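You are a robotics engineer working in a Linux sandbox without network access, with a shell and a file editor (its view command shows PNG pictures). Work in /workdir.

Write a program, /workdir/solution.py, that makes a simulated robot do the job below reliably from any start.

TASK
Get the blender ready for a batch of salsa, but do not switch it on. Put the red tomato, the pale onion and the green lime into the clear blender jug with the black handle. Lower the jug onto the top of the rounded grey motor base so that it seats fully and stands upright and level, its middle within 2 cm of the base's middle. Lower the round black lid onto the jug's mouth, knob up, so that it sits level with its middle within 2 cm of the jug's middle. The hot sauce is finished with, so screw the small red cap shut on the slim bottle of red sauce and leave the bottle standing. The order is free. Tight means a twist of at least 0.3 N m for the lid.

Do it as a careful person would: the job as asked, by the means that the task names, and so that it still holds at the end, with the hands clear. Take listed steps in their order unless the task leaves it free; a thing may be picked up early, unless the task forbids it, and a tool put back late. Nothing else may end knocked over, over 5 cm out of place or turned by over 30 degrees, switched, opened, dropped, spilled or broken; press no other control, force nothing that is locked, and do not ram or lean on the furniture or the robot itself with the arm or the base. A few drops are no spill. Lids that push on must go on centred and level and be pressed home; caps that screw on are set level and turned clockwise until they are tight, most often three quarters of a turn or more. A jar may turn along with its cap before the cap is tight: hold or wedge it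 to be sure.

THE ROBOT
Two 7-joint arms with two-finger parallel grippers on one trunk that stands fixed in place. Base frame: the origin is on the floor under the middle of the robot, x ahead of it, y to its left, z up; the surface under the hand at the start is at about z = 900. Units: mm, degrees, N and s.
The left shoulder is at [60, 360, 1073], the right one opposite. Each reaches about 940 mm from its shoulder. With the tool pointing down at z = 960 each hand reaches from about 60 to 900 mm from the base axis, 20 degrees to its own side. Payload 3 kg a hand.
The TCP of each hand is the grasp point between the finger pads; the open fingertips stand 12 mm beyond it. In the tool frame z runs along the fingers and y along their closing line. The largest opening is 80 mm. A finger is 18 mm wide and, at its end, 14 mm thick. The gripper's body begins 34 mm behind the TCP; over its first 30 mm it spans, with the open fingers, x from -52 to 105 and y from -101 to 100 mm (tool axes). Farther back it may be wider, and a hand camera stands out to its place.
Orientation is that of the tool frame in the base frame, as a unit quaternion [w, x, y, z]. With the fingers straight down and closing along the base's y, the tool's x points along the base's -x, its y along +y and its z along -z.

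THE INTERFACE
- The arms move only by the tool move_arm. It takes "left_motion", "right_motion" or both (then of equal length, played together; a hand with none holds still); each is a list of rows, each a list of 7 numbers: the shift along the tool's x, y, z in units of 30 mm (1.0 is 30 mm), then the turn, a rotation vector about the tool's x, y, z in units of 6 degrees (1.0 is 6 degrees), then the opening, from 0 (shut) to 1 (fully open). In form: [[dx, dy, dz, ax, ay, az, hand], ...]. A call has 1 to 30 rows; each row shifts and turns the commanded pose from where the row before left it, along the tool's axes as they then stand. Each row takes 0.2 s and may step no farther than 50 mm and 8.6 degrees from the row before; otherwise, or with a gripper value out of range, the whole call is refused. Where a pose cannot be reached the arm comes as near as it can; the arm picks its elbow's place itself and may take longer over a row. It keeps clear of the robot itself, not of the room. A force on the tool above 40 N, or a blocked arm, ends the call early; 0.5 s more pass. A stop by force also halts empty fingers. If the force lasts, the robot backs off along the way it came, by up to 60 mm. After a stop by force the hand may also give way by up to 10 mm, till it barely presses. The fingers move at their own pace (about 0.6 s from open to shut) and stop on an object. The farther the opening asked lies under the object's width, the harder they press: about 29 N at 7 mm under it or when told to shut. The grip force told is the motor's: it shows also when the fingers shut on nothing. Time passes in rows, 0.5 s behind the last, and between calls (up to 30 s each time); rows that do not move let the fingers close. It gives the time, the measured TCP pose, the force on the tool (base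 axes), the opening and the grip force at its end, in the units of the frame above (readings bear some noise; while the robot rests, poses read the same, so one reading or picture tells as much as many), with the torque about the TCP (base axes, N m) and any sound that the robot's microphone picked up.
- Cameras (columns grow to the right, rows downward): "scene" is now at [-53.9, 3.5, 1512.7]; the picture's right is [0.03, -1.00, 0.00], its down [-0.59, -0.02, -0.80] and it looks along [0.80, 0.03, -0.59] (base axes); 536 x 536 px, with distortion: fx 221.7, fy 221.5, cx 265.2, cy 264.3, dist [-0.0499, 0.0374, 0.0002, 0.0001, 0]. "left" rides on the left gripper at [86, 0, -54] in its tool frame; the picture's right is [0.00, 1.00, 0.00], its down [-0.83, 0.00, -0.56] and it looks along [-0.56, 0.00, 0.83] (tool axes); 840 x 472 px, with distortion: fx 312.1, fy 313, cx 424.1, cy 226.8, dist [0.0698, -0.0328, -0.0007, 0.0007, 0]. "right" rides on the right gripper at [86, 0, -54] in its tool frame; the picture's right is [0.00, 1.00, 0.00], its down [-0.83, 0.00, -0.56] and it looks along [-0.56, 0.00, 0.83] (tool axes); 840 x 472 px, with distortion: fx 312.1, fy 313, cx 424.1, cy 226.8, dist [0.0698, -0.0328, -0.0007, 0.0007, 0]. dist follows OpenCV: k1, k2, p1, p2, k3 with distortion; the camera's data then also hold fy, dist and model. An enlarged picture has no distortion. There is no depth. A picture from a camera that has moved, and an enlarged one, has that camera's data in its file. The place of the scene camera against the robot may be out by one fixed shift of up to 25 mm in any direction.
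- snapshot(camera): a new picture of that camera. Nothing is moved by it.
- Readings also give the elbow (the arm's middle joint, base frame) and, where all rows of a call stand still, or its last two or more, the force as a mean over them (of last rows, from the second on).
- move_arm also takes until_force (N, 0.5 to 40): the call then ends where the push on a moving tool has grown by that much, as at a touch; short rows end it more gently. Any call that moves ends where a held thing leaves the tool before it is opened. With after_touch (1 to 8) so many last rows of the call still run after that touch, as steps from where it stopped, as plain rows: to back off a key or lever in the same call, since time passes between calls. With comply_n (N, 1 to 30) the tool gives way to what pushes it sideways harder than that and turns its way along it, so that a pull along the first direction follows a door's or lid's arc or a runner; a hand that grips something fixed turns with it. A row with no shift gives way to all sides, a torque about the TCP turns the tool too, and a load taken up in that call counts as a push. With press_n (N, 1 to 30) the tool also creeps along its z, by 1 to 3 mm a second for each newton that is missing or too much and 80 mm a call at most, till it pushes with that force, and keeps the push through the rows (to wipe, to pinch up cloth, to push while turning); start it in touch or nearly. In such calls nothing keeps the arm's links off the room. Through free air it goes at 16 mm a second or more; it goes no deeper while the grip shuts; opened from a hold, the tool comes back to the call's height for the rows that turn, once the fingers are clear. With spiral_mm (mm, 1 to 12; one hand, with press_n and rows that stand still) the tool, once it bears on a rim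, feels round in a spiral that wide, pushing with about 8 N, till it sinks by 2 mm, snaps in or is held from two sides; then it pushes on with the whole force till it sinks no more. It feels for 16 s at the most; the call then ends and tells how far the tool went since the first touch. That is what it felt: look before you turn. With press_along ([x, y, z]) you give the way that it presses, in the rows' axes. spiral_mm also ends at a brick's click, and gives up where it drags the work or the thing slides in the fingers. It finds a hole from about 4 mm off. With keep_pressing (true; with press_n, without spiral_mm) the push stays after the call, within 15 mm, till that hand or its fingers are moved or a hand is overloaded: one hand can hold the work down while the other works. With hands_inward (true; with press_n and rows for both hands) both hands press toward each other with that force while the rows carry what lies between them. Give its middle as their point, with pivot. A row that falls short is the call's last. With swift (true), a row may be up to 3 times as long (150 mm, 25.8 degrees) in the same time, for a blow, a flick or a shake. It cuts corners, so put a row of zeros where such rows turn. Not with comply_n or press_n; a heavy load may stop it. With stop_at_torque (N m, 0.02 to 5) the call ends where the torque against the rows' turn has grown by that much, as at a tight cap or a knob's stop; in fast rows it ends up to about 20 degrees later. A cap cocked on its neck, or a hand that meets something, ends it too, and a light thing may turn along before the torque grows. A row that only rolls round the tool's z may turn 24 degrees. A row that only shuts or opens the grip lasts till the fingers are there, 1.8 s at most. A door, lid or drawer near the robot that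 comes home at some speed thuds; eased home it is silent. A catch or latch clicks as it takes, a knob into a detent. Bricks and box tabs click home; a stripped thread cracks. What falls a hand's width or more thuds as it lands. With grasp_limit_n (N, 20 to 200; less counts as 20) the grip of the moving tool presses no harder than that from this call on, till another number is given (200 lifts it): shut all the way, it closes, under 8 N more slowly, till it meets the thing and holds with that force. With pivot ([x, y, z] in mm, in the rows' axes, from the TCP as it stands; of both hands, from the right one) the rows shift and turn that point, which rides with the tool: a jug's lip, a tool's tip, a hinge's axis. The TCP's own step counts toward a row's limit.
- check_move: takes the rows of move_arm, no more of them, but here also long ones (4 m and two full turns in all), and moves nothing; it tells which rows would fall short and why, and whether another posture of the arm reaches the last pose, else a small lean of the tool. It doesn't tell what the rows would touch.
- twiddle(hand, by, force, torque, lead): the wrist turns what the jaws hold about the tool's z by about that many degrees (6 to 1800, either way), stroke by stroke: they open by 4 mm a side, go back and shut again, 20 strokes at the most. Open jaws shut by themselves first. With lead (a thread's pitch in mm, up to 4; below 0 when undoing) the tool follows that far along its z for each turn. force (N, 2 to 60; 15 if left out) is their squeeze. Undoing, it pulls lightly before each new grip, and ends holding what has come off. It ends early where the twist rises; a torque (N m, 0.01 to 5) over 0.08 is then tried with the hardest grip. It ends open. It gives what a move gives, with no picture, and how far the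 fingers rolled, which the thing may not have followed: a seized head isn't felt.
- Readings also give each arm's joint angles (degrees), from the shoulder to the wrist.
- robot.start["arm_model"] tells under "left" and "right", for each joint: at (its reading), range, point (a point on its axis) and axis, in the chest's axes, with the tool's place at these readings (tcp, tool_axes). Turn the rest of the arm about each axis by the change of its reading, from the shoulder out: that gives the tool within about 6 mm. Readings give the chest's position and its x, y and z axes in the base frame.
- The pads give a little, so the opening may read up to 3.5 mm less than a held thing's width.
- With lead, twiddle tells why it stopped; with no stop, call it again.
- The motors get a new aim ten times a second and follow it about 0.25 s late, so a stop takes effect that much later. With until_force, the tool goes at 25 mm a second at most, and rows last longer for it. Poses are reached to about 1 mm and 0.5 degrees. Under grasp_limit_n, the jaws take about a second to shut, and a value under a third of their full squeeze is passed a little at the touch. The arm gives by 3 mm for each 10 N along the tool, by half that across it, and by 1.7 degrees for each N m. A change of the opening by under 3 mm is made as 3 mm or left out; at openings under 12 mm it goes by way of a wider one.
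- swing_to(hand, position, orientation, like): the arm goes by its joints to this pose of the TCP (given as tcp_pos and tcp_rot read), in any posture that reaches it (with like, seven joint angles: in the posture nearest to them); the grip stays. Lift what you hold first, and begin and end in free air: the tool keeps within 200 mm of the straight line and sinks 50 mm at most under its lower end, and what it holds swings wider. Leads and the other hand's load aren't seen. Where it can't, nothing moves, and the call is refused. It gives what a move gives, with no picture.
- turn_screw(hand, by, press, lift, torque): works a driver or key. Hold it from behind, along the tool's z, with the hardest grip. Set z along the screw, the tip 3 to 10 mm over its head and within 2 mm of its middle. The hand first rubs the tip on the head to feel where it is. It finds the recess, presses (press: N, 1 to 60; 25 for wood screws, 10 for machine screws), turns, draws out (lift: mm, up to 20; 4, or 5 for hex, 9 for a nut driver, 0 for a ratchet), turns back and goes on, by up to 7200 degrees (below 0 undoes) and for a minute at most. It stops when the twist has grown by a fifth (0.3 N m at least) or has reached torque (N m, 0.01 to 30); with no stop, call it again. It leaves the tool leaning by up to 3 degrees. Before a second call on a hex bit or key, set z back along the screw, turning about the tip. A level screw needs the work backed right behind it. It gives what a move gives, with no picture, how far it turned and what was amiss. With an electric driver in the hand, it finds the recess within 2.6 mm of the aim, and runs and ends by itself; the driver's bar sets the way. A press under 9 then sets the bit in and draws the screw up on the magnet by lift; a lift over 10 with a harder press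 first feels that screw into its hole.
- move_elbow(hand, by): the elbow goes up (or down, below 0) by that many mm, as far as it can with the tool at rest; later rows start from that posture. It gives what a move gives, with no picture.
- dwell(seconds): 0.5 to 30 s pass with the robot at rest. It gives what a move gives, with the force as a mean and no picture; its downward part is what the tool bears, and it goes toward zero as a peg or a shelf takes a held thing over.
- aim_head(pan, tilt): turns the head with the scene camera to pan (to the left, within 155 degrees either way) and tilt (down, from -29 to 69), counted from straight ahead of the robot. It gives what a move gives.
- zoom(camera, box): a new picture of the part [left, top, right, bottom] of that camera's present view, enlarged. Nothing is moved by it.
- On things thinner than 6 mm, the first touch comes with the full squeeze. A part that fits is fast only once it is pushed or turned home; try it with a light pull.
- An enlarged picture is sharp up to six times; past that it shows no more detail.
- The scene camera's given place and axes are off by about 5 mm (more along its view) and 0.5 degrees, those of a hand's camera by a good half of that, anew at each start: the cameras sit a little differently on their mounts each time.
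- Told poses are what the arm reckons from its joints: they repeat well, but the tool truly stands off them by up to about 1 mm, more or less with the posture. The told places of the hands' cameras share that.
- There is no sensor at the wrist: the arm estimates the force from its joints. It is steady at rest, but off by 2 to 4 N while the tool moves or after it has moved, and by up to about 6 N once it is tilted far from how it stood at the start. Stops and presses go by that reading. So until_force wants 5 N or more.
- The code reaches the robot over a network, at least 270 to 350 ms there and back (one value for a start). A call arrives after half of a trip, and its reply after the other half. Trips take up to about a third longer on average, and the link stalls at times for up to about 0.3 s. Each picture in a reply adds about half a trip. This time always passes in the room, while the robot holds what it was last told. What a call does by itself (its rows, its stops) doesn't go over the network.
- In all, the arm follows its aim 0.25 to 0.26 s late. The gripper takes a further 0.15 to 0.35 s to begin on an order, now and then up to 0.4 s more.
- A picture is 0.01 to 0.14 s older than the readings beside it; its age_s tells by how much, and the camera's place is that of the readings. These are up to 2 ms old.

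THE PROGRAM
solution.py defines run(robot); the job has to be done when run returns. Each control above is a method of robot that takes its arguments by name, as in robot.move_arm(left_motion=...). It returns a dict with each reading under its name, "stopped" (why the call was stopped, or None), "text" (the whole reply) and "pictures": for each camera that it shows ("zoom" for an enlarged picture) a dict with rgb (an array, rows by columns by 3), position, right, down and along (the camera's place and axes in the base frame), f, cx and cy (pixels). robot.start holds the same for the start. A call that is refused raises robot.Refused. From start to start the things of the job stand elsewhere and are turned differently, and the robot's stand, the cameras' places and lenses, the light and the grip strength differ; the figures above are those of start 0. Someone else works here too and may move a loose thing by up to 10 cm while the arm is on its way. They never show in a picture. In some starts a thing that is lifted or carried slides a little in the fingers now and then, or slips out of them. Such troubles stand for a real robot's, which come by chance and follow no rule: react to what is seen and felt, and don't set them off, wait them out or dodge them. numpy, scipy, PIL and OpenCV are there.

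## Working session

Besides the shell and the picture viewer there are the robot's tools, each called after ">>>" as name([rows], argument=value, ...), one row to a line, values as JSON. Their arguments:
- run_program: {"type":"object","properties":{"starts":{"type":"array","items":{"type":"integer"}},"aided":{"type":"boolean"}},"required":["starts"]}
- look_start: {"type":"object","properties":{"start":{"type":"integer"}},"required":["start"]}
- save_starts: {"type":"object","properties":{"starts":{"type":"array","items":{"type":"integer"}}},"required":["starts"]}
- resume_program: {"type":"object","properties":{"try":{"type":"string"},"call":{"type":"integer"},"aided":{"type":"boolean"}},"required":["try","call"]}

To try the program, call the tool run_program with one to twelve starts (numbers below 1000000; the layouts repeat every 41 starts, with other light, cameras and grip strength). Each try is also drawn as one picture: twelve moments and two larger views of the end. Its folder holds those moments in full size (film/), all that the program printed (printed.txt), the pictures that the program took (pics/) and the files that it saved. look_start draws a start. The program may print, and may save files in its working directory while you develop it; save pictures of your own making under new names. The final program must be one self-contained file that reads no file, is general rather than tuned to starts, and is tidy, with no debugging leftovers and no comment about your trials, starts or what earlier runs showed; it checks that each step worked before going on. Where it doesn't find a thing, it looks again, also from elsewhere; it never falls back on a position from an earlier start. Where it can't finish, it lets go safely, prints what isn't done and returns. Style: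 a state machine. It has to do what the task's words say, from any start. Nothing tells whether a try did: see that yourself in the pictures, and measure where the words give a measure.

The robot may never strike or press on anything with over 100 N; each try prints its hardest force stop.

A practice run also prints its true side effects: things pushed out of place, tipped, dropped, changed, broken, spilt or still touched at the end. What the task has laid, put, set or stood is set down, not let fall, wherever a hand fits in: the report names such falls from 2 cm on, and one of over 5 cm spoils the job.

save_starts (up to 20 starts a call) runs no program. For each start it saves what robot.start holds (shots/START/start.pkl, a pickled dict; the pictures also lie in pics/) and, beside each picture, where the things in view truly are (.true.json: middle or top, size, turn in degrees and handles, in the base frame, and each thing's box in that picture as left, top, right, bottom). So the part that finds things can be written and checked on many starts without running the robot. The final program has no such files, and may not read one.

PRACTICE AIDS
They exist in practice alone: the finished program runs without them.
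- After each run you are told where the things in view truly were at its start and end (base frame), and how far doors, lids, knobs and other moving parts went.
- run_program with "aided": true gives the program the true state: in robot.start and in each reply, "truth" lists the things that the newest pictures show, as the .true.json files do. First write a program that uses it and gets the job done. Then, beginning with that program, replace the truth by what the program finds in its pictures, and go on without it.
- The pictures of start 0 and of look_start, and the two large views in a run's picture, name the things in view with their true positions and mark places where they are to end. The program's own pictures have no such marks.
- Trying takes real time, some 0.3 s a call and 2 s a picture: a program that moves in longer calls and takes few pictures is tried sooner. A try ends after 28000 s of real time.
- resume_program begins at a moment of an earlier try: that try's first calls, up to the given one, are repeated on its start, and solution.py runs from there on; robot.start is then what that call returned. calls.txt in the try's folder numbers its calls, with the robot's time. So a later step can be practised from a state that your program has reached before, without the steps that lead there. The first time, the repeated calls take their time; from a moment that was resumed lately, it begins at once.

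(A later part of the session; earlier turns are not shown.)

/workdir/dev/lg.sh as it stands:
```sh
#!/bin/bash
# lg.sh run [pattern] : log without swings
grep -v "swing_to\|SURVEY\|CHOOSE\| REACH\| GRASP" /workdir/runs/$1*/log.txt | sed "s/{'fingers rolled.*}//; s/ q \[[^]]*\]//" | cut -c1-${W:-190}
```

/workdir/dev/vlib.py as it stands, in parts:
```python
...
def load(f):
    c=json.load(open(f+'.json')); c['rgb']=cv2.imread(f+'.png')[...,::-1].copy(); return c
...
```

```bash
cd /workdir; for r in 015_start0 016_start0 016_start4 017_start0 018_start0 019_start0 019_start1 019_start3 020_start0 020_start1 020_start2 020_start4 020_start5; do echo "== $r"; awk '/PLAN .* (tomato|lime) ->/{p=1} /PLAN/&&!/(tomato|lime) ->/{p=0} p' runs/$r/log.txt | awk '/PLAN/{print $5,$6,$7,$8,$11,$12} /GRASP/{g=1} /CARRY/{g=0;c=1} /TROUBLE/{print "   TROUBLE"} g&&/move_arm/{match($0,/op [0-9.]+ gf [-0-9.]+/); printf "   %s", substr($0,RSTART,RLENGTH)} c&&/move_arm/{match($0,/op [0-9.]+ gf [-0-9.]+/); print " | ", substr($0,RSTART,RLENGTH); c=0}'; done 2>/dev/null; ls runs/025_start7
```

```text
== 015_start0
== 016_start0
== 016_start4
== 017_start0
lime -> jug left lean 0.0
   op 44.0 gf 16.1 |  op 44.0 gf 15.2
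tomato -> jug left lean 0.0
   op 62.5 gf 3.9 |  op 62.5 gf 4.2
== 018_start0
== 019_start0
lime -> jug left lean 15.0
   op 45.1 gf 21.8 |  op 45.5 gf 18.2
   TROUBLE
tomato -> jug left lean 15.0
   op 62.2 gf 3.3 |  op 62.2 gf 3.3
   TROUBLE
tomato -> jug left lean 15.0
   op 62.2 gf 3.1 |  op 62.2 gf 3.5
   TROUBLE
tomato -> jug left lean 15.0
   op 58.8 gf 19.9 |  op 61.4 gf 0.0
   TROUBLE
tomato -> jug left lean 0.0
   op 62.2 gf 1.5   op 59.6 gf 7.1 |  op 59.6 gf 6.6
== 019_start1
lime -> jug left lean -30.0
   op 46.6 gf 25.4 |  op 46.6 gf 25.8
   TROUBLE
tomato -> jug right lean 15.0
   op 61.0 gf 6.4 |  op 62.4 gf 3.3
   TROUBLE
tomato -> jug right lean 15.0
   op 57.4 gf 18.1 |  op 61.1 gf 0.1
   TROUBLE
tomato -> jug right lean 15.0
   op 60.2 gf 3.3 |  op 60.0 gf 3.2
   TROUBLE
tomato -> jug right lean 15.0
   op 61.1 gf 3.5 |  op 61.1 gf 3.6
   TROUBLE
tomato -> jug right lean 15.0
   op 60.5 gf 3.4 |  op 60.5 gf 3.0
   TROUBLE
tomato -> jug right lean 15.0
   op 62.1 gf 1.9   op 59.8 gf 6.1 |  op 59.8 gf 5.6
   TROUBLE
tomato -> jug right lean 15.0
   op 63.0 gf 3.0 |  op 63.0 gf 3.1
   TROUBLE
== 019_start3
lime -> jug right lean 0.0
   op 44.3 gf 13.6 |  op 44.3 gf 13.8
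tomato -> jug right lean 0.0
   op 61.6 gf 0.8   op 60.5 gf 6.2 |  op 60.5 gf 6.4
   TROUBLE
tomato -> jug right lean 0.0
   op 62.6 gf 2.5 |  op 62.6 gf 2.5
   TROUBLE
tomato -> jug right lean 0.0
   op 63.0 gf 2.9 |  op 63.0 gf 3.1
   TROUBLE
tomato -> jug right lean 0.0
   op 62.3 gf 3.6 |  op 62.3 gf 3.1
== 020_start0
lime -> jug right lean 0.0
   op 44.0 gf 16.5 |  op 44.0 gf 15.8
tomato -> jug right lean 0.0
   op 62.2 gf 3.0 |  op 61.8 gf 2.8
== 020_start1
lime -> jug right lean 45.0
   op 46.6 gf 26.1 |  op 46.6 gf 25.8
tomato -> jug right lean 15.0
   op 57.1 gf 16.6   op 61.8 gf 1.1   op 59.2 gf 5.0 |  op 59.4 gf 5.5
== 020_start2
lime -> jug right lean -15.0
   op 45.1 gf 24.4 |  op 45.1 gf 24.9
tomato -> jug right lean 0.0
   op 61.8 gf 4.0 |  op 61.8 gf 4.7
   TROUBLE
tomato -> jug right lean 0.0
   op 61.3 gf 4.0   op 61.3 gf 4.0 |  op 61.3 gf 4.1
== 020_start4
lime -> jug right lean 0.0
   op 44.3 gf 15.9 |  op 44.3 gf 15.9
tomato -> jug right lean 0.0
   op 62.3 gf 2.2   op 62.5 gf 2.8 |  op 62.5 gf 2.7
== 020_start5
lime -> jug right lean 0.0
   op 43.5 gf 29.9 |  op 43.5 gf 29.5
tomato -> jug left lean 0.0
   op 56.2 gf 19.5   op 61.4 gf 0.2   op 53.4 gf 20.7   op 58.3 gf 0.1   op 50.9 gf 23.7   op 55.3 gf 1.7   op 48.3 gf 26.6   op 52.1 gf 2.6 |  op 51.9 gf 1.9
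calls.txt
film
film.png
log.txt
pics
printed.txt
shots.json
solution.py
```

```bash
cd /workdir; for s in 6 9 10; do echo == $s; W=170 dev/lg.sh 025_start$s | awk '/PLAN .* tomato ->/{p=1} /PLAN/&&!/tomato ->/{p=0} p' | awk '/CARRY/{c=1} c{print} /RECOVER|RELEASE/{c=0}' | cut -c1-150 | head -34; done
```

```text
== 6
147  313.6 CARRY
148  315.0     move_arm right [ 448.2 -230.6  950.2] op 63.2 gf 2.1 F [ 1.8 -0.2 -0.5]    
149  319.7     move_arm right [ 450.7 -235.  1323.1] op 63.2 gf 2.1 F [2.9 0.  1.3]    
150  326.6     move_arm right [ 709.5 -147.4 1324.6] op 63.2 gf 1.9 F [ 2.7 -0.3 -2.4]    
151  328.1     move_arm right [ 756.6 -131.5 1297.8] op 62.6 gf 0.0 F [ 1.2 -0.9  0.4]  stopped in row 3 (right hand): the held thing left the tool; t
152  329.3     move_arm right [ 756.6 -131.6 1297.7] op 62.6 gf 0.0 F [ 0.4 -0.9  0. ]    
152  329.3 TROUBLE carry the tomato is not in the hand
152  329.3 RECOVER
== 9
 99  223.9 CARRY
100  225.3     move_arm right [ 516.7 -315.8  950.3] op 63.2 gf 0.2 F [ 0.1 -1.1 -1.9]    
100  225.3 TROUBLE carry the tomato is not in the hand
100  225.3 RECOVER
118  257.4 CARRY
119  259.1     move_arm right [ 522.7 -316.8  951. ] op 63.2 gf 3.4 F [-0.3  0.  -3. ]    
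120  264.1     move_arm right [ 407.2 -331.5 1341.3] op 63.2 gf 3.6 F [ 0.  -1.6 -2.2]    
121  269.7     move_arm right [ 513.9 -195.7 1341.1] op 63.2 gf 2.9 F [-2.3 -1.5 -2.2]    
122  271.7     move_arm right [ 615.6 -160.3 1291.7] op 63.2 gf 3.5 F [-0.8 -1.5 -2.3]    
122  271.7 LOWER
123  271.7   SEE jug rim F 0.31 at [ 618.3 -160.3 1050. ] moved [ 1.7 -1.   0. ] err [2.4 0.4 0. ] tilt 0
124  274.6     move_arm right [ 618.1 -160.1 1266.3] op 63.2 gf 3.7 F [-0.1 -0.4 -1. ]    
124  274.6 RELEASE
== 10
195  424.0 CARRY
196  425.5     move_arm right [ 495.3 -238.7  951.2] op 62.5 gf 2.6 F [-1.3 -0.5  0. ]    
197  426.8     move_arm right [ 494.5 -239.1  996.6] op 61.8 gf 0.1 F [-1.6 -0.4 -1. ]  stopped in row 3 (right hand): the held thing left the tool; t
198  428.1     move_arm right [ 494.5 -239.   996.6] op 61.8 gf 0.0 F [-1.8 -0.4 -0.6]    
198  428.1 TROUBLE carry the tomato is not in the hand
198  428.1 RECOVER
216  459.6 CARRY
217  461.1     move_arm right [ 514.1 -222.1  950. ] op 63.3 gf 0.2 F [-0.3 -1.  -1.4]    
217  461.1 TROUBLE carry the tomato is not in the hand
217  461.1 RECOVER
240  499.7 CARRY
241  501.1     move_arm right [ 500.2 -218.5  951.3] op 61.8 gf 0.1 F [-1.8 -2.2  0.8]  stopped in row 3 (right hand): the held thing left the tool; t
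242  502.3     move_arm right [ 500.2 -218.4  951.3] op 61.8 gf 0.1 F [-1.8 -2.2  0.8]    
242  502.3 TROUBLE carry the tomato is not in the hand
242  502.3 RECOVER
259  531.7 CARRY
260  533.1     move_arm right [ 504.1 -214.7  950.2] op 61.8 gf 2.9 F [-0.5 -0.3  0.1]    
261  537.7     move_arm right [ 506.2 -216.2 1316.9] op 61.8 gf 2.2 F [ 0.  -1.  -1.9]    
262  544.5     move_arm right [ 666.9 -141.2 1315.3] op 61.8 gf 2.5 F [-1.5 -0.6 -0.9]    
263  545.8     move_arm right [ 668.8 -141.9 1290.5] op 61.8 gf 2.5 F [-0.8 -0.1 -0.7]    
263  545.8 LOWER
264  545.8   SEE jug rim F 0.66 at [ 669.4 -143.1 1050. ] moved [ 0.7 -1.   0. ] err [ 0.  -1.1  0. ] tilt 0
265  548.6     move_arm right [ 667.7 -142.1 1267.3] op 61.8 gf 3.2 F [0.1 0.2 0.4]    
265  548.6 RELEASE
```

```bash
cd /workdir; cat > solution.py <<'EOF'
import numpy as np
def run(robot):
    h='left'
    def mv(tag,dz,op,pace=5,**k):
        n=max(2,int(np.ceil(abs(dz)/pace)))
        r=robot.move_arm(left_motion=[[0,0,dz/n/30,0,0,0,op/80]]*n,**k)
        return r,'%s z%.1f op %.1f gf %.1f Fz %.0f%s'%(tag,r[h+'_tcp_pos'][2],r[h+'_opening'],r[h+'_grip_force'],r[h+'_ft_force'][2],' S:'+r['stopped'][28:50] if r['stopped'] else '')
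    z=robot.start[h+'_tcp_pos'][2]
    for i in range(12):
        op=(63,62.5,62,62,62,62,61.5,61.5,61.5,61,61,61)[i]
        out=[]
        r,s=mv('up',z-955,80); z=r[h+'_tcp_pos'][2]
        r,s=mv('set',0,op); out.append(s[11:])
        r,s=mv('down',z-922,op,until_force=15); out.append(s); z=r[h+'_tcp_pos'][2]
        r,s=mv('lift',-15,op,8); out.append(s); z=r[h+'_tcp_pos'][2]
        r,s=mv('back',z-923,op,8); z=r[h+'_tcp_pos'][2]
        r,s=mv('open',0,80)
        print(i,op,' | '.join(out))
    mv('up',-80,80)
EOF
```

```text
(no output)
```

>>> resume_program(try="020_start5", call=87)

```text
start 5: the program ran to its end; ended at 313 s after 73 calls; force stops 0; side effects: none; picture: runs/026_start5/film.png
truly, at the start (base frame, mm): tomato middle [402.0, -164.0, 925.0], turned -137.0 degrees; blender jug middle [865.0, 87.0, 1003.0], turned -90.0 degrees; onion middle [438.0, 109.0, 939.0], turned 127.0 degrees; lime middle [401.0, -26.0, 923.0], turned -130.0 degrees; blender middle [660.0, 100.0, 975.0], turned -9.0 degrees; blender lid middle [462.0, 276.0, 919.0], turned 77.0 degrees; hot sauce bottle middle [530.0, -223.0, 991.0], turned -3.0 degrees; blender drive middle [660.0, 100.0, 1046.0], turned to -0.6 degrees (shut 0.0, open 180.0); microwave time dial middle [433.0, 411.0, 1057.0], turned to 0.0 degrees (shut 0.0, open 330.0); blender speed dial middle [645.0, 9.0, 985.0], turned to 0.0 degrees (shut 0.0, open 120.0)
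truly, at the end (base frame, mm): tomato middle [390.0, -165.0, 925.0], turned -150.0 degrees; blender jug middle [660.0, 75.0, 1153.0], turned -89.0 degrees; onion middle [637.0, 100.0, 1119.0], turned 22.0 degrees; lime middle [697.0, 96.0, 1137.0], turned 115.0 degrees; blender middle [660.0, 100.0, 975.0], turned -9.0 degrees; blender lid middle [462.0, 276.0, 919.0], turned 77.0 degrees; hot sauce bottle middle [530.0, -223.0, 991.0], turned -3.0 degrees; blender speed dial middle [645.0, 9.0, 985.0], turned to 0.0 degrees (shut 0.0, open 120.0); lid middle [700.0, -200.0, 909.0], turned -90.0 degrees
truly, parts that move: blender drive turns from 0 (shut) to 180 (open) degrees: -0.6 at the start, -0.6 to -0.6 on the way, -0.6 at the end; microwave time dial turns from 0 (shut) to 330 (open) degrees: 0 at the start, 0 to 0 on the way, 0 at the end; blender speed dial turns from 0 (shut) to 120 (open) degrees: 0 at the start, 0 to 0 on the way, 0 at the end
0 63 op 63.1 gf 0.0 Fz 0 | down z922.5 op 62.9 gf 3.7 Fz 5 | lift z936.1 op 62.9 gf 3.1 Fz -1
1 62.5 op 62.9 gf 0.0 Fz 0 | down z923.5 op 62.3 gf 5.0 Fz 6 | lift z936.6 op 62.3 gf 4.3 Fz -2
2 62 op 61.9 gf 0.0 Fz -0 | down z922.3 op 62.3 gf 0.1 Fz -0 | lift z936.4 op 62.3 gf 0.9 Fz 1
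3 62 op 61.9 gf 0.1 Fz 0 | down z921.5 op 61.9 gf 0.0 Fz 0 | lift z936.7 op 61.9 gf 0.2 Fz 0
4 62 op 61.9 gf 0.1 Fz 0 | down z922.1 op 61.9 gf 0.1 Fz 1 | lift z936.9 op 61.9 gf 0.5 Fz 0
5 62 op 61.9 gf 0.0 Fz -0 | down z921.4 op 61.9 gf 0.1 Fz 1 | lift z936.4 op 61.9 gf 0.0 Fz -0
6 61.5 op 61.9 gf 0.0 Fz 1 | down z921.2 op 61.9 gf 0.1 Fz 1 | lift z936.6 op 61.9 gf 0.1 Fz 1
7 61.5 op 61.9 gf 0.1 Fz 0 | down z921.5 op 61.9 gf 0.1 Fz 1 | lift z936.1 op 61.9 gf 0.0 Fz 1
8 61.5 op 61.9 gf 0.1 Fz 0 | down z921.9 op 61.9 gf 0.0 Fz 2 | lift z937.2 op 61.9 gf 0.3 Fz -0
9 61 op 61.0 gf 0.1 Fz 1 | down z922.0 op 60.6 gf 1.1 Fz 1 | lift z936.7 op 60.6 gf 0.2 Fz -0
10 61 op 60.6 gf 0.1 Fz -0 | down z922.0 op 61.2 gf 1.6 Fz 2 | lift z936.6 op 61.0 gf 0.9 Fz -2
11 61 op 61.0 gf 0.0 Fz 0 | down z922.5 op 61.2 gf 1.1 Fz 1 | lift z937.3 op 61.2 gf 0.9 Fz -0
```

```bash
cd /workdir; python3 - <<'EOF'
import json,glob
t=json.load(open(sorted(glob.glob('shots/5/pics/*scene.true.json')+glob.glob('shots/5/*scene*.true.json'))[0]))
for x in (t if isinstance(t,list) else t.get('things',t)):
    if x['name'] in('tomato','lime','onion'): print(x)
EOF
cat > solution.py <<'EOF'
import numpy as np
def run(robot):
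    h='left'
    def mv(tag,dz,op,pace=5,**k):
        n=max(2,int(np.ceil(abs(dz)/pace)))
        r=robot.move_arm(left_motion=[[0,0,dz/n/30,0,0,0,op/80]]*n,**k)
        return r,'%s z%.1f %.1f/%.1f F%.0f%s'%(tag,r[h+'_tcp_pos'][2],r[h+'_opening'],r[h+'_grip_force'],r[h+'_ft_force'][2],' S:'+r['stopped'][28:50] if r['stopped'] else '')
    z=robot.start[h+'_tcp_pos'][2]
    for i in range(7):
        op=(63,63,63,62.5,62.5,62,62)[i]
        out=[]
        robot.snapshot(camera='left')
        r,s=mv('up',z-955,80); z=r[h+'_tcp_pos'][2]
        r,s=mv('set',0,op); out.append(s[11:])
        for zz in (941,937,933,929,925):
            r,s=mv('',z-zz,op,until_force=15); out.append(s); z=r[h+'_tcp_pos'][2]
        r,s=mv('lift',-15,op,8); out.append(s); z=r[h+'_tcp_pos'][2]
        r,s=mv('back',15,op,8); z=r[h+'_tcp_pos'][2]; out.append(s)
        r,s=mv('open',0,80)
        print(i,op,' |'.join(out))
    mv('up',-80,80)
EOF
```

```text
{'name': 'tomato', 'centre': [402.0, -164.0, 925.0], 'size': [66.0, 66.0, 50.0], 'yaw': -137.0, 'tilt': 0, 'foot_top_z': [900.0, 950.0], 'box': [348, 347, 378, 376]}
{'name': 'onion', 'centre': [438.0, 109.0, 939.0], 'size': [74.0, 74.0, 78.0], 'yaw': 127.0, 'tilt': 0, 'foot_top_z': [900.0, 978.0], 'box': [236, 323, 265, 354]}
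{'name': 'lime', 'centre': [401.0, -26.0, 923.0], 'size': [59.0, 48.0, 46.0], 'yaw': -130.0, 'tilt': 0, 'foot_top_z': [900.0, 946.0], 'box': [293, 347, 316, 369]}
```

>>> resume_program(try="020_start5", call=87)

```text
start 5: the program ran to its end; ended at 294 s after 78 calls; force stops 0; side effects: none; picture: runs/027_start5/film.png
truly, at the start (base frame, mm): tomato middle [402.0, -164.0, 925.0], turned -137.0 degrees; blender jug middle [865.0, 87.0, 1003.0], turned -90.0 degrees; onion middle [438.0, 109.0, 939.0], turned 127.0 degrees; lime middle [401.0, -26.0, 923.0], turned -130.0 degrees; blender middle [660.0, 100.0, 975.0], turned -9.0 degrees; blender lid middle [462.0, 276.0, 919.0], turned 77.0 degrees; hot sauce bottle middle [530.0, -223.0, 991.0], turned -3.0 degrees; blender drive middle [660.0, 100.0, 1046.0], turned to -0.6 degrees (shut 0.0, open 180.0); microwave time dial middle [433.0, 411.0, 1057.0], turned to 0.0 degrees (shut 0.0, open 330.0); blender speed dial middle [645.0, 9.0, 985.0], turned to 0.0 degrees (shut 0.0, open 120.0)
truly, at the end (base frame, mm): tomato middle [402.0, -165.0, 925.0], turned -144.0 degrees; blender jug middle [660.0, 75.0, 1153.0], turned -89.0 degrees; onion middle [637.0, 100.0, 1119.0], turned 22.0 degrees; lime middle [697.0, 96.0, 1137.0], turned 115.0 degrees; blender middle [660.0, 100.0, 975.0], turned -9.0 degrees; blender lid middle [462.0, 276.0, 919.0], turned 77.0 degrees; hot sauce bottle middle [530.0, -223.0, 991.0], turned -3.0 degrees; blender speed dial middle [645.0, 9.0, 985.0], turned to 0.0 degrees (shut 0.0, open 120.0); lid middle [700.0, -200.0, 909.0], turned -90.0 degrees
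truly, parts that move: blender drive turns from 0 (shut) to 180 (open) degrees: -0.6 at the start, -0.6 to -0.6 on the way, -0.6 at the end; microwave time dial turns from 0 (shut) to 330 (open) degrees: 0 at the start, 0 to 0 on the way, 0 at the end; blender speed dial turns from 0 (shut) to 120 (open) degrees: 0 at the start, 0 to 0 on the way, 0 at the end
0 63 63.1/0.0 F1 | z941.9 62.7/4.1 F6 | z937.9 62.9/3.9 F5 | z932.3 62.9/3.9 F3 | z928.6 62.7/3.8 F4 | z925.6 62.7/3.7 F5 |lift z939.0 62.7/4.0 F-0 |back z925.0 62.7/3.5 F3
1 63 62.7/0.1 F1 | z942.0 63.5/3.5 F4 | z936.4 63.5/2.9 F3 | z933.4 63.5/3.8 F4 | z929.0 63.5/3.5 F3 | z924.3 63.6/4.2 F3 |lift z938.1 63.5/3.1 F-1 |back z923.5 63.5/3.8 F0
2 63 63.1/0.0 F-0 | z940.6 63.1/2.5 F0 | z939.0 63.1/2.5 F3 | z932.4 63.3/3.6 F5 | z928.8 63.3/3.0 F4 | z925.1 63.3/2.9 F4 |lift z938.5 63.3/2.9 F-1 |back z924.3 63.3/3.4 F3
3 62.5 61.9/0.1 F1 | z943.1 62.7/3.1 F4 | z937.0 62.9/3.6 F6 | z932.2 62.9/3.4 F3 | z928.8 62.9/3.7 F3 | z925.3 62.9/3.5 F4 |lift z938.3 62.9/3.5 F1 |back z924.7 62.9/3.3 F4
4 62.5 62.9/0.1 F-1 | z941.3 62.7/2.0 F2 | z939.1 62.9/2.9 F4 | z932.9 63.1/3.0 F5 | z928.7 62.9/3.0 F5 | z924.6 63.1/3.7 F4 |lift z938.5 62.9/3.5 F-1 |back z923.9 62.9/3.6 F3
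5 62 61.9/0.0 F-0 | z943.0 62.5/3.0 F4 | z936.9 62.7/3.4 F4 | z932.8 62.9/3.6 F5 | z929.1 62.9/4.3 F5 | z924.9 62.9/3.3 F5 |lift z937.8 62.9/3.9 F-0 |back z924.6 62.9/3.8 F3
6 62 61.8/0.1 F2 | z942.6 62.5/3.1 F5 | z937.5 62.7/3.7 F6 | z932.5 62.7/3.7 F4 | z928.9 62.7/3.9 F5 | z924.6 62.7/4.0 F5 |lift z937.7 62.7/3.8 F0 |back z924.1 62.7/4.0 F4
```

```bash
cd /workdir; for s in 0 6 9 10; do awk '/PLAN .* tomato ->/{p=1} p&&/GRASP/{print FILENAME,$0; exit}' runs/025_start$s/log.txt; done; grep -n "^ *\(9[4-7]\)\b" runs/025_start9/calls.txt | cut -c1-150
cat > solution.py <<'EOF'
import numpy as np
from scipy.spatial.transform import Rotation
def run(robot):
    h=min(('left','right'),key=lambda h:robot.start[h+'_tcp_pos'][2])
    R=Rotation.from_quat(np.roll(robot.start[h+'_tcp_rot'],-1)).as_matrix()
    def mv(tag,dz,op,pace=5,**k):
        n=max(2,int(np.ceil(abs(dz)/pace)))
        d=(np.array([0,0,-dz/n/30])@R).tolist()
        r=robot.move_arm(**{h+'_motion':[d+[0,0,0,op/80]]*n},**k)
        return r,'%s %.1f/%.1f F%.0f%s'%(tag,r[h+'_opening'],r[h+'_grip_force'],r[h+'_ft_force'][2],' S' if r['stopped'] else '')
    z=robot.start[h+'_tcp_pos'][2]
    for i,op in enumerate((63.4,63,62.6,62.2,61.8,61.4,61,60.6,60.2,59.8)):
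        out=[]
        r,s=mv('up',z-954,80,10); z=r[h+'_tcp_pos'][2]
        r,s=mv('set',0,op); out.append(s)
        r,s=mv('down',z-923,op,until_force=15); out.append(s); z=r[h+'_tcp_pos'][2]
        r,s=mv('still',0,op); out.append(s)
        r,s=mv('lift',-15,op,8); out.append(s); z=r[h+'_tcp_pos'][2]
        r,s=mv('back',15,op,8); z=r[h+'_tcp_pos'][2]; out.append(s)
        r,s=mv('open',0,80)
        print(op,' |'.join(out))
    mv('up',-80,80)
EOF
```

```text
runs/025_start0/log.txt  89  191.9 GRASP
runs/025_start6/log.txt 142  305.1 GRASP
runs/025_start9/log.txt  96  218.5 GRASP
runs/025_start10/log.txt 187  411.1 GRASP
94:94 215.9 s snapshot
95:95 218.5 s move_arm
96:96 218.8 s snapshot
97:97 220.5 s move_arm
```

>>> resume_program(try="025_start0", call=88)

```text
start 0: the program ran to its end; ended at 303 s after 71 calls; force stops 0; side effects: none; picture: runs/028_start0/film.png
truly, at the start (base frame, mm): tomato middle [522.0, -209.0, 925.0], turned 128.0 degrees; blender jug middle [663.0, 152.0, 1003.0], turned -90.0 degrees; onion middle [499.0, 9.0, 939.0], turned -109.0 degrees; lime middle [491.0, -109.0, 923.0], turned -28.0 degrees; blender middle [706.0, -102.0, 975.0], turned -101.0 degrees; blender lid middle [495.0, 204.0, 919.0], turned 97.0 degrees; hot sauce bottle middle [815.0, -246.0, 991.0], turned 56.0 degrees; microwave time dial middle [483.0, 362.0, 1057.0], turned to 0.0 degrees (shut 0.0, open 330.0)
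truly, at the end (base frame, mm): tomato middle [526.0, -205.0, 925.0], turned 115.0 degrees; blender jug middle [682.0, -114.0, 1153.0], turned -144.0 degrees; onion middle [685.0, -114.0, 1121.0], turned -22.0 degrees; lime middle [734.0, -81.0, 1132.0], turned 122.0 degrees; blender middle [706.0, -102.0, 975.0], turned -101.0 degrees; blender lid middle [495.0, 204.0, 919.0], turned 97.0 degrees; hot sauce bottle middle [815.0, -246.0, 991.0], turned 56.0 degrees; blender speed dial middle [615.0, -85.0, 985.0], turned to 0.0 degrees (shut 0.0, open 120.0); blender drive middle [706.0, -102.0, 1046.0], turned to 0.0 degrees (shut 0.0, open 180.0); lid middle [750.0, -250.0, 909.0], turned -90.0 degrees; microwave time dial middle [483.0, 362.0, 1057.0], turned to 0.0 degrees (shut 0.0, open 330.0); tea towel middle [650.0, -628.0, 903.0], its own corners [[472.0, -532.0, 901.0], [474.0, -537.0, 903.0], [481.0, -535.0, 904.0], [486.0, -535.0, 906.0]], 27% lying open
truly, parts that move: microwave time dial turns from 0 (shut) to 330 (open) degrees: 0 at the start, 0 to 0 on the way, 0 at the end; blender drive turns from 0 (shut) to 180 (open) degrees: -0 at the start, -0 to -0 on the way, 0 at the end; blender speed dial turns from 0 (shut) to 120 (open) degrees: 0 at the start, 0 to 0 on the way, 0 at the end; microwave start button slides from 0 (shut) to 2 (open) mm: -0 at the start, -0 to -0 on the way, -0 at the end; microwave stop button slides from 0 (shut) to 2 (open) mm: -0 at the start, -0 to -0 on the way, -0 at the end; microwave door turns from 0 (shut) to 100 (open) degrees: 0 at the start, 0 to 0 on the way, 0 at the end; microwave turntable turns from 0 (shut) to 90 (open) degrees: 0 at the start, 0 to 0 on the way, 0 at the end; right steel cupboard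 sliding door slides from 0 (shut) to 440 (open) mm: 0 at the start, 0 to 0 on the way, 0 at the end
63.4 set 62.9/0.0 F0 |down 64.0/2.8 F5 |still 63.6/2.6 F4 |lift 63.6/1.8 F-1 |back 63.6/2.6 F1
63 set 62.9/0.1 F1 |down 63.6/2.0 F4 |still 63.3/1.8 F4 |lift 63.3/2.5 F0 |back 63.3/2.2 F2
62.6 set 62.9/0.0 F1 |down 62.5/0.0 F3 |still 62.9/1.0 F3 |lift 62.5/0.0 F1 |back 63.3/0.7 F4
62.2 set 62.2/0.1 F0 |down 62.5/1.7 F4 |still 62.5/1.6 F3 |lift 62.5/1.8 F0 |back 62.5/1.6 F4
61.8 set 62.2/0.1 F1 |down 62.2/1.2 F2 |still 62.5/1.6 F2 |lift 62.2/1.5 F-1 |back 62.5/1.6 F2
61.4 set 61.0/0.0 F1 |down 62.2/2.6 F5 |still 61.8/2.4 F3 |lift 61.8/1.6 F-1 |back 61.8/2.3 F3
61 set 60.7/0.1 F0 |down 61.8/2.3 F4 |still 61.4/2.3 F4 |lift 61.4/2.6 F-1 |back 61.8/3.0 F3
60.6 set 60.7/0.1 F-1 |down 61.4/3.0 F0 S |still 61.4/2.4 F1 |lift 61.4/2.7 F-1 |back 61.4/2.6 F0
60.2 set 60.7/0.1 F1 |down 61.0/4.9 F7 |still 61.0/4.4 F7 |lift 61.0/4.0 F-1 |back 61.0/4.3 F4
59.8 set 59.9/0.0 F0 |down 61.0/3.2 F1 S |still 61.0/4.0 F1 |lift 61.0/3.7 F-0 |back 61.0/3.5 F0
```

>>> resume_program(try="025_start9", call=95)

```text
start 9: the program ran to its end; ended at 334 s after 71 calls; force stops 0; side effects: none; picture: runs/029_start9/film.png
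truly, at the start (base frame, mm): tomato middle [520.0, -314.0, 925.0], turned 90.0 degrees; blender jug middle [681.0, 138.0, 1003.0], turned -90.0 degrees; onion middle [429.0, -55.0, 939.0], turned -81.0 degrees; lime middle [446.0, -176.0, 923.0], turned -168.0 degrees; blender middle [615.0, -158.0, 975.0], turned -74.0 degrees; blender lid middle [525.0, 137.0, 919.0], turned 1.0 degrees; hot sauce bottle middle [597.0, -316.0, 991.0], turned 61.0 degrees; microwave time dial middle [433.0, 311.0, 1057.0], turned to 0.0 degrees (shut 0.0, open 330.0); blender drive middle [615.0, -158.0, 1046.0], turned to -0.0 degrees (shut 0.0, open 180.0); blender speed dial middle [526.0, -184.0, 985.0], turned to 0.0 degrees (shut 0.0, open 120.0); microwave start button middle [442.0, 289.0, 949.0], slid to -0.0 (shut 0.0, open 2.0)
truly, at the end (base frame, mm): tomato middle [538.0, -308.0, 925.0], turned 90.0 degrees; blender jug middle [592.0, -168.0, 1153.0], turned -163.0 degrees; onion middle [625.0, -178.0, 1119.0], turned 134.0 degrees; lime middle [597.0, -127.0, 1131.0], turned 6.0 degrees; blender middle [615.0, -158.0, 975.0], turned -74.0 degrees; blender lid middle [525.0, 137.0, 919.0], turned 1.0 degrees; hot sauce bottle middle [597.0, -316.0, 991.0], turned 61.0 degrees; blender speed dial middle [526.0, -184.0, 985.0], turned to 0.0 degrees (shut 0.0, open 120.0); blender drive middle [615.0, -158.0, 1046.0], turned to -0.0 degrees (shut 0.0, open 180.0); lid middle [700.0, -300.0, 909.0], turned -90.0 degrees; microwave time dial middle [433.0, 311.0, 1057.0], turned to 0.0 degrees (shut 0.0, open 330.0); tea towel middle [600.0, -678.0, 903.0], its own corners [[422.0, -582.0, 901.0], [424.0, -587.0, 903.0], [431.0, -585.0, 904.0], [435.0, -585.0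, 906.0]], 27% lying open; blender cord middle [908.0, -175.0, 927.0]; microwave door middle [458.0, 556.0, 1051.0], turned to 0.0 degrees (shut 0.0, open 100.0)
truly, parts that move: microwave time dial turns from 0 (shut) to 330 (open) degrees: 0 at the start, 0 to 0 on the way, 0 at the end; blender drive turns from 0 (shut) to 180 (open) degrees: -0 at the start, -0 to -0 on the way, -0 at the end; blender speed dial turns from 0 (shut) to 120 (open) degrees: 0 at the start, 0 to 0 on the way, 0 at the end; microwave start button slides from 0 (shut) to 2 (open) mm: -0 at the start, -0 to -0 on the way, -0 at the end; microwave door turns from 0 (shut) to 100 (open) degrees: 0 at the start, 0 to 0 on the way, 0 at the end; microwave stop button slides from 0 (shut) to 2 (open) mm: -0 at the start, -0 to -0 on the way, -0 at the end; microwave turntable turns from 0 (shut) to 90 (open) degrees: 0 at the start, 0 to 0 on the way, 0 at the end; right steel cupboard sliding door slides from 0 (shut) to 440 (open) mm: 0 at the start, 0 to 0 on the way, 0 at the end
63.4 set 62.8/0.0 F-3 |down 63.6/1.7 F2 |still 63.6/2.1 F1 |lift 63.6/1.3 F-3 |back 63.6/1.4 F2
63 set 63.2/0.1 F-2 |down 63.2/1.6 F-1 |still 63.2/2.1 F-1 |lift 63.2/2.5 F-2 |back 63.2/2.0 F2
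62.6 set 63.2/0.1 F-3 |down 62.8/2.8 F-1 |still 62.8/2.6 F-1 |lift 62.8/2.6 F-4 |back 62.8/3.0 F-1
62.2 set 62.8/0.1 F-2 |down 58.1/16.4 F2 |still 62.8/1.1 F1 |lift 62.8/1.0 F-5 |back 62.4/0.6 F1
61.8 set 62.0/0.0 F-1 |down 61.6/1.1 F0 |still 61.6/1.5 F-1 |lift 61.6/1.3 F-2 |back 61.6/2.1 F-1
61.4 set 61.6/0.1 F-2 |down 60.5/2.1 F-0 |still 61.2/1.2 F-1 |lift 61.2/1.0 F-3 |back 61.2/1.6 F-1
61 set 60.8/0.1 F-2 |down 60.8/2.1 F1 |still 60.8/2.5 F0 |lift 60.8/2.2 F-3 |back 60.8/1.9 F-2
60.6 set 60.8/0.0 F-2 |down 60.5/1.6 F1 |still 60.5/2.2 F1 |lift 60.5/1.8 F-4 |back 60.5/2.4 F1
60.2 set 60.1/0.0 F-2 |down 60.5/1.1 F2 |still 60.5/0.9 F1 |lift 60.5/1.2 F-3 |back 60.1/0.0 F0
59.8 set 60.1/0.0 F-2 |down 59.3/0.2 F0 S |still 59.7/1.7 F-0 |lift 59.7/0.7 F-1 |back 59.7/0.1 F-0
```

```bash
cd /workdir; cat > solution.py <<'EOF'
import numpy as np
from scipy.spatial.transform import Rotation
def run(robot):
    h=min(('left','right'),key=lambda h:robot.start[h+'_tcp_pos'][2])
    R=Rotation.from_quat(np.roll(robot.start[h+'_tcp_rot'],-1)).as_matrix()
    def mv(tag,dz,op,pace=5,**k):
        n=max(2,int(np.ceil(abs(dz)/pace)))
        d=(np.array([0,0,-dz/n/30])@R).tolist()
        r=robot.move_arm(**{h+'_motion':[d+[0,0,0,op/80]]*n},**k)
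        return r,'%s %.1f/%.1f F%.0f%s'%(tag,r[h+'_opening'],r[h+'_grip_force'],r[h+'_ft_force'][2],' S' if r['stopped'] else '')
    z=robot.start[h+'_tcp_pos'][2]
    r,s=mv('up',z-954,80,10); z=r[h+'_tcp_pos'][2]
    for d in (0.8,1.2,1.45,1.7,2.2,2.8,-1.2,-1.7):
        mv('',0,70); a=mv('set',0,61)[1]; b=mv('then',0,61+d)[1]; print(d,a,b)
    for i,op in enumerate((61.5,61.5,61,61,60.5,60.5,60,60)):
        out=[]
        r,s=mv('up',z-954,80,10); z=r[h+'_tcp_pos'][2]
        r,s=mv('set',0,op); out.append(s)
        op+=1.3
        r,s=mv('down',z-923,op,until_force=15); out.append(s); z=r[h+'_tcp_pos'][2]
        r,s=mv('still',0,op); out.append(s)
        r,s=mv('lift',-15,op,8); out.append(s); z=r[h+'_tcp_pos'][2]
        r,s=mv('back',15,op,8); z=r[h+'_tcp_pos'][2]; out.append(s)
        r,s=mv('open',0,80)
        print(op,' |'.join(out))
    mv('up',-80,80)
EOF
```

```text
(no output)
```

>>> resume_program(try="025_start9", call=95)

```text
start 9: the program ran to its end; ended at 344 s after 82 calls; force stops 0; side effects: none; picture: runs/030_start9/film.png
truly, at the start (base frame, mm): tomato middle [520.0, -314.0, 925.0], turned 90.0 degrees; blender jug middle [681.0, 138.0, 1003.0], turned -90.0 degrees; onion middle [429.0, -55.0, 939.0], turned -81.0 degrees; lime middle [446.0, -176.0, 923.0], turned -168.0 degrees; blender middle [615.0, -158.0, 975.0], turned -74.0 degrees; blender lid middle [525.0, 137.0, 919.0], turned 1.0 degrees; hot sauce bottle middle [597.0, -316.0, 991.0], turned 61.0 degrees; microwave time dial middle [433.0, 311.0, 1057.0], turned to 0.0 degrees (shut 0.0, open 330.0); blender drive middle [615.0, -158.0, 1046.0], turned to -0.0 degrees (shut 0.0, open 180.0); blender speed dial middle [526.0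, -184.0, 985.0], turned to 0.0 degrees (shut 0.0, open 120.0); microwave start button middle [442.0, 289.0, 949.0], slid to -0.0 (shut 0.0, open 2.0)
truly, at the end (base frame, mm): tomato middle [536.0, -308.0, 925.0], turned 90.0 degrees; blender jug middle [592.0, -168.0, 1153.0], turned -163.0 degrees; onion middle [625.0, -178.0, 1119.0], turned 134.0 degrees; lime middle [597.0, -127.0, 1131.0], turned 6.0 degrees; blender middle [615.0, -158.0, 975.0], turned -74.0 degrees; blender lid middle [525.0, 137.0, 919.0], turned 1.0 degrees; hot sauce bottle middle [597.0, -316.0, 991.0], turned 61.0 degrees; blender speed dial middle [526.0, -184.0, 985.0], turned to 0.0 degrees (shut 0.0, open 120.0); lid middle [700.0, -300.0, 909.0], turned -90.0 degrees; microwave time dial middle [433.0, 311.0, 1057.0], turned to 0.0 degrees (shut 0.0, open 330.0); tea towel middle [600.0, -678.0, 903.0], its own corners [[422.0, -582.0, 901.0], [424.0, -587.0, 903.0], [431.0, -585.0, 904.0], [435.0, -585.0, 906.0]], 27% lying open; blender cord middle [908.0, -175.0, 927.0]; microwave door middle [458.0, 556.0, 1051.0], turned to 0.0 degrees (shut 0.0, open 100.0)
truly, parts that move: microwave time dial turns from 0 (shut) to 330 (open) degrees: 0 at the start, 0 to 0 on the way, 0 at the end; blender drive turns from 0 (shut) to 180 (open) degrees: -0 at the start, -0 to -0 on the way, -0 at the end; blender speed dial turns from 0 (shut) to 120 (open) degrees: 0 at the start, 0 to 0 on the way, 0 at the end; microwave start button slides from 0 (shut) to 2 (open) mm: -0 at the start, -0 to -0 on the way, -0 at the end; microwave door turns from 0 (shut) to 100 (open) degrees: 0 at the start, 0 to 0 on the way, 0 at the end
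0.8 set 60.8/0.0 F-3 then 60.8/0.1 F-3
1.2 set 60.8/0.0 F-3 then 60.8/0.0 F-3
1.45 set 60.8/0.1 F-3 then 60.8/0.0 F-3
1.7 set 60.8/0.1 F-3 then 64.0/0.0 F-3
2.2 set 60.8/0.1 F-3 then 64.0/0.1 F-3
2.8 set 60.8/0.1 F-3 then 64.0/0.0 F-3
-1.2 set 60.8/0.0 F-3 then 60.8/0.0 F-3
-1.7 set 60.8/0.1 F-3 then 60.8/0.0 F-3
62.8 set 62.0/0.0 F-3 |down 62.8/2.5 F3 |still 62.8/2.1 F3 |lift 62.8/2.7 F-2 |back 62.8/3.0 F1
62.8 set 61.6/0.1 F-4 |down 62.8/3.1 F3 |still 62.8/2.6 F3 |lift 62.8/2.2 F-3 |back 62.8/2.3 F2
62.3 set 60.8/0.1 F-1 |down 62.0/4.3 F4 |still 62.0/3.8 F3 |lift 62.0/4.2 F-4 |back 62.0/4.1 F3
62.3 set 60.8/0.0 F-2 |down 62.4/4.3 F6 |still 62.0/3.3 F5 |lift 62.0/3.5 F-3 |back 62.0/3.1 F1
61.8 set 60.1/0.2 F-2 |down 57.3/16.8 F3 |still 62.0/1.2 F-2 |lift 62.0/1.5 F-2 |back 61.6/1.0 F1
61.8 set 60.8/0.1 F-2 |down 61.2/1.6 F1 |still 61.2/1.5 F-0 |lift 61.2/1.2 F-3 |back 61.2/0.5 F1
61.3 set 60.1/0.1 F-1 |down 60.5/1.8 F1 |still 60.5/1.3 F0 |lift 60.5/1.8 F-3 |back 60.5/1.6 F2
61.3 set 60.1/0.0 F-2 |down 60.1/0.6 F0 |still 60.1/0.6 F-1 |lift 60.1/0.6 F-3 |back 60.1/0.1 F-0
```

```bash
cd /workdir; cat > solution.py <<'EOF'
import numpy as np
from scipy.spatial.transform import Rotation
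def run(robot):
    h=min(('left','right'),key=lambda h:robot.start[h+'_tcp_pos'][2])
    R=Rotation.from_quat(np.roll(robot.start[h+'_tcp_rot'],-1)).as_matrix()
    def mv(tag,dz,op,pace=5,**k):
        n=max(2,int(np.ceil(abs(dz)/pace)))
        d=(np.array([0,0,-dz/n/30])@R).tolist()
        r=robot.move_arm(**{h+'_motion':[d+[0,0,0,op/80]]*n},**k)
        return r,'%s%.1f/%.1f%s'%(tag,r[h+'_opening'],r[h+'_grip_force'],'S' if r['stopped'] else '')
    z=robot.start[h+'_tcp_pos'][2]
    op=62.6
    for i in range(22):
        out=[]
        r,s=mv('up',z-954,80,10); z=r[h+'_tcp_pos'][2]
        r,s=mv('',0,op); out.append(s[:4])
        r,s=mv('',z-923,op+1.3,until_force=15); out.append(s); z=r[h+'_tcp_pos'][2]; g=r[h+'_grip_force']
        r,s=mv('',0,op+1.3); out.append(s); g=(g+r[h+'_grip_force'])/2
        r,s=mv('open',0,80)
        print('%.1f'%op,' '.join(out))
        op+=-0.6 if g<3 else 0.3 if g>4.2 else 0
    mv('up',-80,80)
EOF
```

```text
(no output)
```

>>> resume_program(try="025_start0", call=88)

```text
start 0: the program ran to its end; ended at 377 s after 111 calls; force stops 0; side effects: none; picture: runs/031_start0/film.png
truly, at the start (base frame, mm): tomato middle [522.0, -209.0, 925.0], turned 128.0 degrees; blender jug middle [663.0, 152.0, 1003.0], turned -90.0 degrees; onion middle [499.0, 9.0, 939.0], turned -109.0 degrees; lime middle [491.0, -109.0, 923.0], turned -28.0 degrees; blender middle [706.0, -102.0, 975.0], turned -101.0 degrees; blender lid middle [495.0, 204.0, 919.0], turned 97.0 degrees; hot sauce bottle middle [815.0, -246.0, 991.0], turned 56.0 degrees; microwave time dial middle [483.0, 362.0, 1057.0], turned to 0.0 degrees (shut 0.0, open 330.0)
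truly, at the end (base frame, mm): tomato middle [529.0, -202.0, 925.0], turned 109.0 degrees; blender jug middle [682.0, -114.0, 1153.0], turned -144.0 degrees; onion middle [685.0, -114.0, 1121.0], turned -22.0 degrees; lime middle [734.0, -81.0, 1132.0], turned 122.0 degrees; blender middle [706.0, -102.0, 975.0], turned -101.0 degrees; blender lid middle [495.0, 204.0, 919.0], turned 97.0 degrees; hot sauce bottle middle [815.0, -246.0, 991.0], turned 56.0 degrees; blender speed dial middle [615.0, -85.0, 985.0], turned to 0.0 degrees (shut 0.0, open 120.0); lid middle [750.0, -250.0, 909.0], turned -90.0 degrees; microwave time dial middle [483.0, 362.0, 1057.0], turned to 0.0 degrees (shut 0.0, open 330.0); tea towel middle [650.0, -628.0, 903.0], its own corners [[472.0, -532.0, 901.0], [474.0, -537.0, 903.0], [481.0, -535.0, 904.0], [486.0, -535.0, 906.0]], 27% lying open
truly, parts that move: microwave time dial turns from 0 (shut) to 330 (open) degrees: 0 at the start, 0 to 0 on the way, 0 at the end; blender speed dial turns from 0 (shut) to 120 (open) degrees: 0 at the start, 0 to 0 on the way, 0 at the end
62.6 62.9 64.0/2.8 63.6/2.6
62.0 61.8 62.9/3.3 62.9/3.0
62.0 61.8 62.5/3.2 62.5/2.4
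61.4 61.4 62.9/0.0 62.5/0.0
60.8 60.7 61.8/3.5 61.4/2.7
60.8 60.7 61.8/2.8 61.4/2.6
60.2 60.7 61.8/3.0 61.8/2.9
59.6 59.6 57.0/15.9 61.4/1.6
59.9 59.9 60.7/2.7 60.7/2.0
59.3 59.6 60.7/2.7 60.7/2.5
58.7 58.5 59.9/3.5 59.9/3.8
58.7 58.8 59.9/3.8 59.9/3.0
58.7 58.8 60.3/0.1 55.9/17.1
59.0 58.8 59.9/1.9 59.6/2.2
58.4 58.8 59.6/3.1 59.6/2.3
57.8 57.7 55.1/17.7 59.6/1.5
58.1 57.7 58.8/3.6 58.8/2.9
58.1 57.7 58.5/3.0 58.5/2.9
57.5 57.4 58.5/2.9 58.5/2.2
56.9 57.0 57.7/3.2 57.7/3.0
56.9 57.0 57.7/2.8 57.7/1.4
56.3 56.6 57.4/2.0S 57.4/1.3
```

>>> resume_program(try="020_start5", call=87)

```text
start 5: the program ran to its end; ended at 370 s after 111 calls; force stops 0; side effects: none; picture: runs/032_start5/film.png
truly, at the start (base frame, mm): tomato middle [402.0, -164.0, 925.0], turned -137.0 degrees; blender jug middle [865.0, 87.0, 1003.0], turned -90.0 degrees; onion middle [438.0, 109.0, 939.0], turned 127.0 degrees; lime middle [401.0, -26.0, 923.0], turned -130.0 degrees; blender middle [660.0, 100.0, 975.0], turned -9.0 degrees; blender lid middle [462.0, 276.0, 919.0], turned 77.0 degrees; hot sauce bottle middle [530.0, -223.0, 991.0], turned -3.0 degrees; blender drive middle [660.0, 100.0, 1046.0], turned to -0.6 degrees (shut 0.0, open 180.0); microwave time dial middle [433.0, 411.0, 1057.0], turned to 0.0 degrees (shut 0.0, open 330.0); blender speed dial middle [645.0, 9.0, 985.0], turned to 0.0 degrees (shut 0.0, open 120.0)
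truly, at the end (base frame, mm): tomato middle [373.0, -164.0, 925.0], turned -139.0 degrees; blender jug middle [660.0, 75.0, 1153.0], turned -89.0 degrees; onion middle [637.0, 100.0, 1119.0], turned 22.0 degrees; lime middle [697.0, 96.0, 1137.0], turned 115.0 degrees; blender middle [660.0, 100.0, 975.0], turned -9.0 degrees; blender lid middle [462.0, 276.0, 919.0], turned 77.0 degrees; hot sauce bottle middle [530.0, -223.0, 991.0], turned -3.0 degrees; blender speed dial middle [645.0, 9.0, 985.0], turned to 0.0 degrees (shut 0.0, open 120.0); lid middle [700.0, -200.0, 909.0], turned -90.0 degrees
truly, parts that move: blender drive turns from 0 (shut) to 180 (open) degrees: -0.6 at the start, -0.6 to -0.6 on the way, -0.6 at the end; microwave time dial turns from 0 (shut) to 330 (open) degrees: 0 at the start, 0 to 0 on the way, 0 at the end; blender speed dial turns from 0 (shut) to 120 (open) degrees: 0 at the start, 0 to 0 on the way, 0 at the end
62.6 63.1 63.5/2.0 63.5/2.0
62.0 61.6 62.5/4.9 62.3/3.9
62.3 61.9 62.9/3.6 62.9/3.6
62.3 62.9 63.3/2.0 63.5/2.2
61.7 61.9 62.7/2.4 62.7/2.7
61.1 60.6 60.6/0.0 60.6/0.0
60.5 60.6 60.6/0.0 60.6/0.2
59.9 59.7 59.7/0.0 59.7/0.0
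59.3 59.7 59.7/0.1 59.7/0.1
58.7 58.7 58.7/0.1 58.7/0.1
58.1 57.8 57.8/0.0 57.8/0.1
57.5 57.8 57.8/0.1 57.8/0.0
56.9 56.6 56.6/0.0 56.6/0.1
56.3 56.6 56.6/0.1 56.6/0.1
55.7 55.7 55.7/0.1 55.7/0.1
55.1 54.7 54.7/0.0 54.7/0.1
54.5 54.7 54.7/0.2 54.7/0.0
53.9 53.8 53.8/0.1 53.8/0.1
53.3 53.8 53.8/0.1 53.8/0.0
52.7 52.6 52.6/0.0 52.6/0.1
52.1 51.7 51.7/0.0 51.7/0.0
51.5 51.7 51.7/0.1 51.7/0.0
```

```bash
cd /workdir; cat > dev/x_close.py <<'EOF'
import numpy as np
from scipy.spatial.transform import Rotation
LIMIT=20
def run(robot):
    h=min(('left','right'),key=lambda h:robot.start[h+'_tcp_pos'][2])
    R=Rotation.from_quat(np.roll(robot.start[h+'_tcp_rot'],-1)).as_matrix()
    def mv(tag,dz,op,pace=5,**k):
        n=max(2,int(np.ceil(abs(dz)/pace)))
        d=(np.array([0,0,-dz/n/30])@R).tolist()
        r=robot.move_arm(**{h+'_motion':[d+[0,0,0,op/80]]*n},**k)
        return r,'%s%.1f/%.1f%s'%(tag,r[h+'_opening'],r[h+'_grip_force'],'S' if r['stopped'] else '')
    def tz():
        t=[t for t in robot.snapshot(camera=h).get('truth') or [] if t['name']=='tomato']
        return t and (t[0]['centre'],t[0]['tilt'])
    z=robot.start[h+'_tcp_pos'][2]
    mv('',z-923,80)
    op=63.6; out=[]; tested=0
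    for i in range(40):
        r,s=mv('',0,op,grasp_limit_n=LIMIT); g=r[h+'_grip_force']
        r,s2=mv('',0,op); g2=r[h+'_grip_force']; g=g2 if g>9 else (g+g2)/2
        out.append('%.1f:%s>%.1f'%(op,s,g2))
        if not tested and 2.6<g<9:
            tested=1; r,s=mv('',-15,op); print(s,r[h+'_tcp_pos'],tz())
            for k in range(2): r=robot.dwell(seconds=15); print(r[h+'_grip_force'],r[h+'_tcp_pos'],tz())
            mv('',15,op)
        r,s=mv('open',0,op+6)
        op+=np.clip((g-3.3)/2.5,-1.2,0.3)
    print(' | '.join(out))
    mv('',0,80); mv('up',-80,80)
EOF
cp dev/x_close.py solution.py
```

```text
(no output)
```

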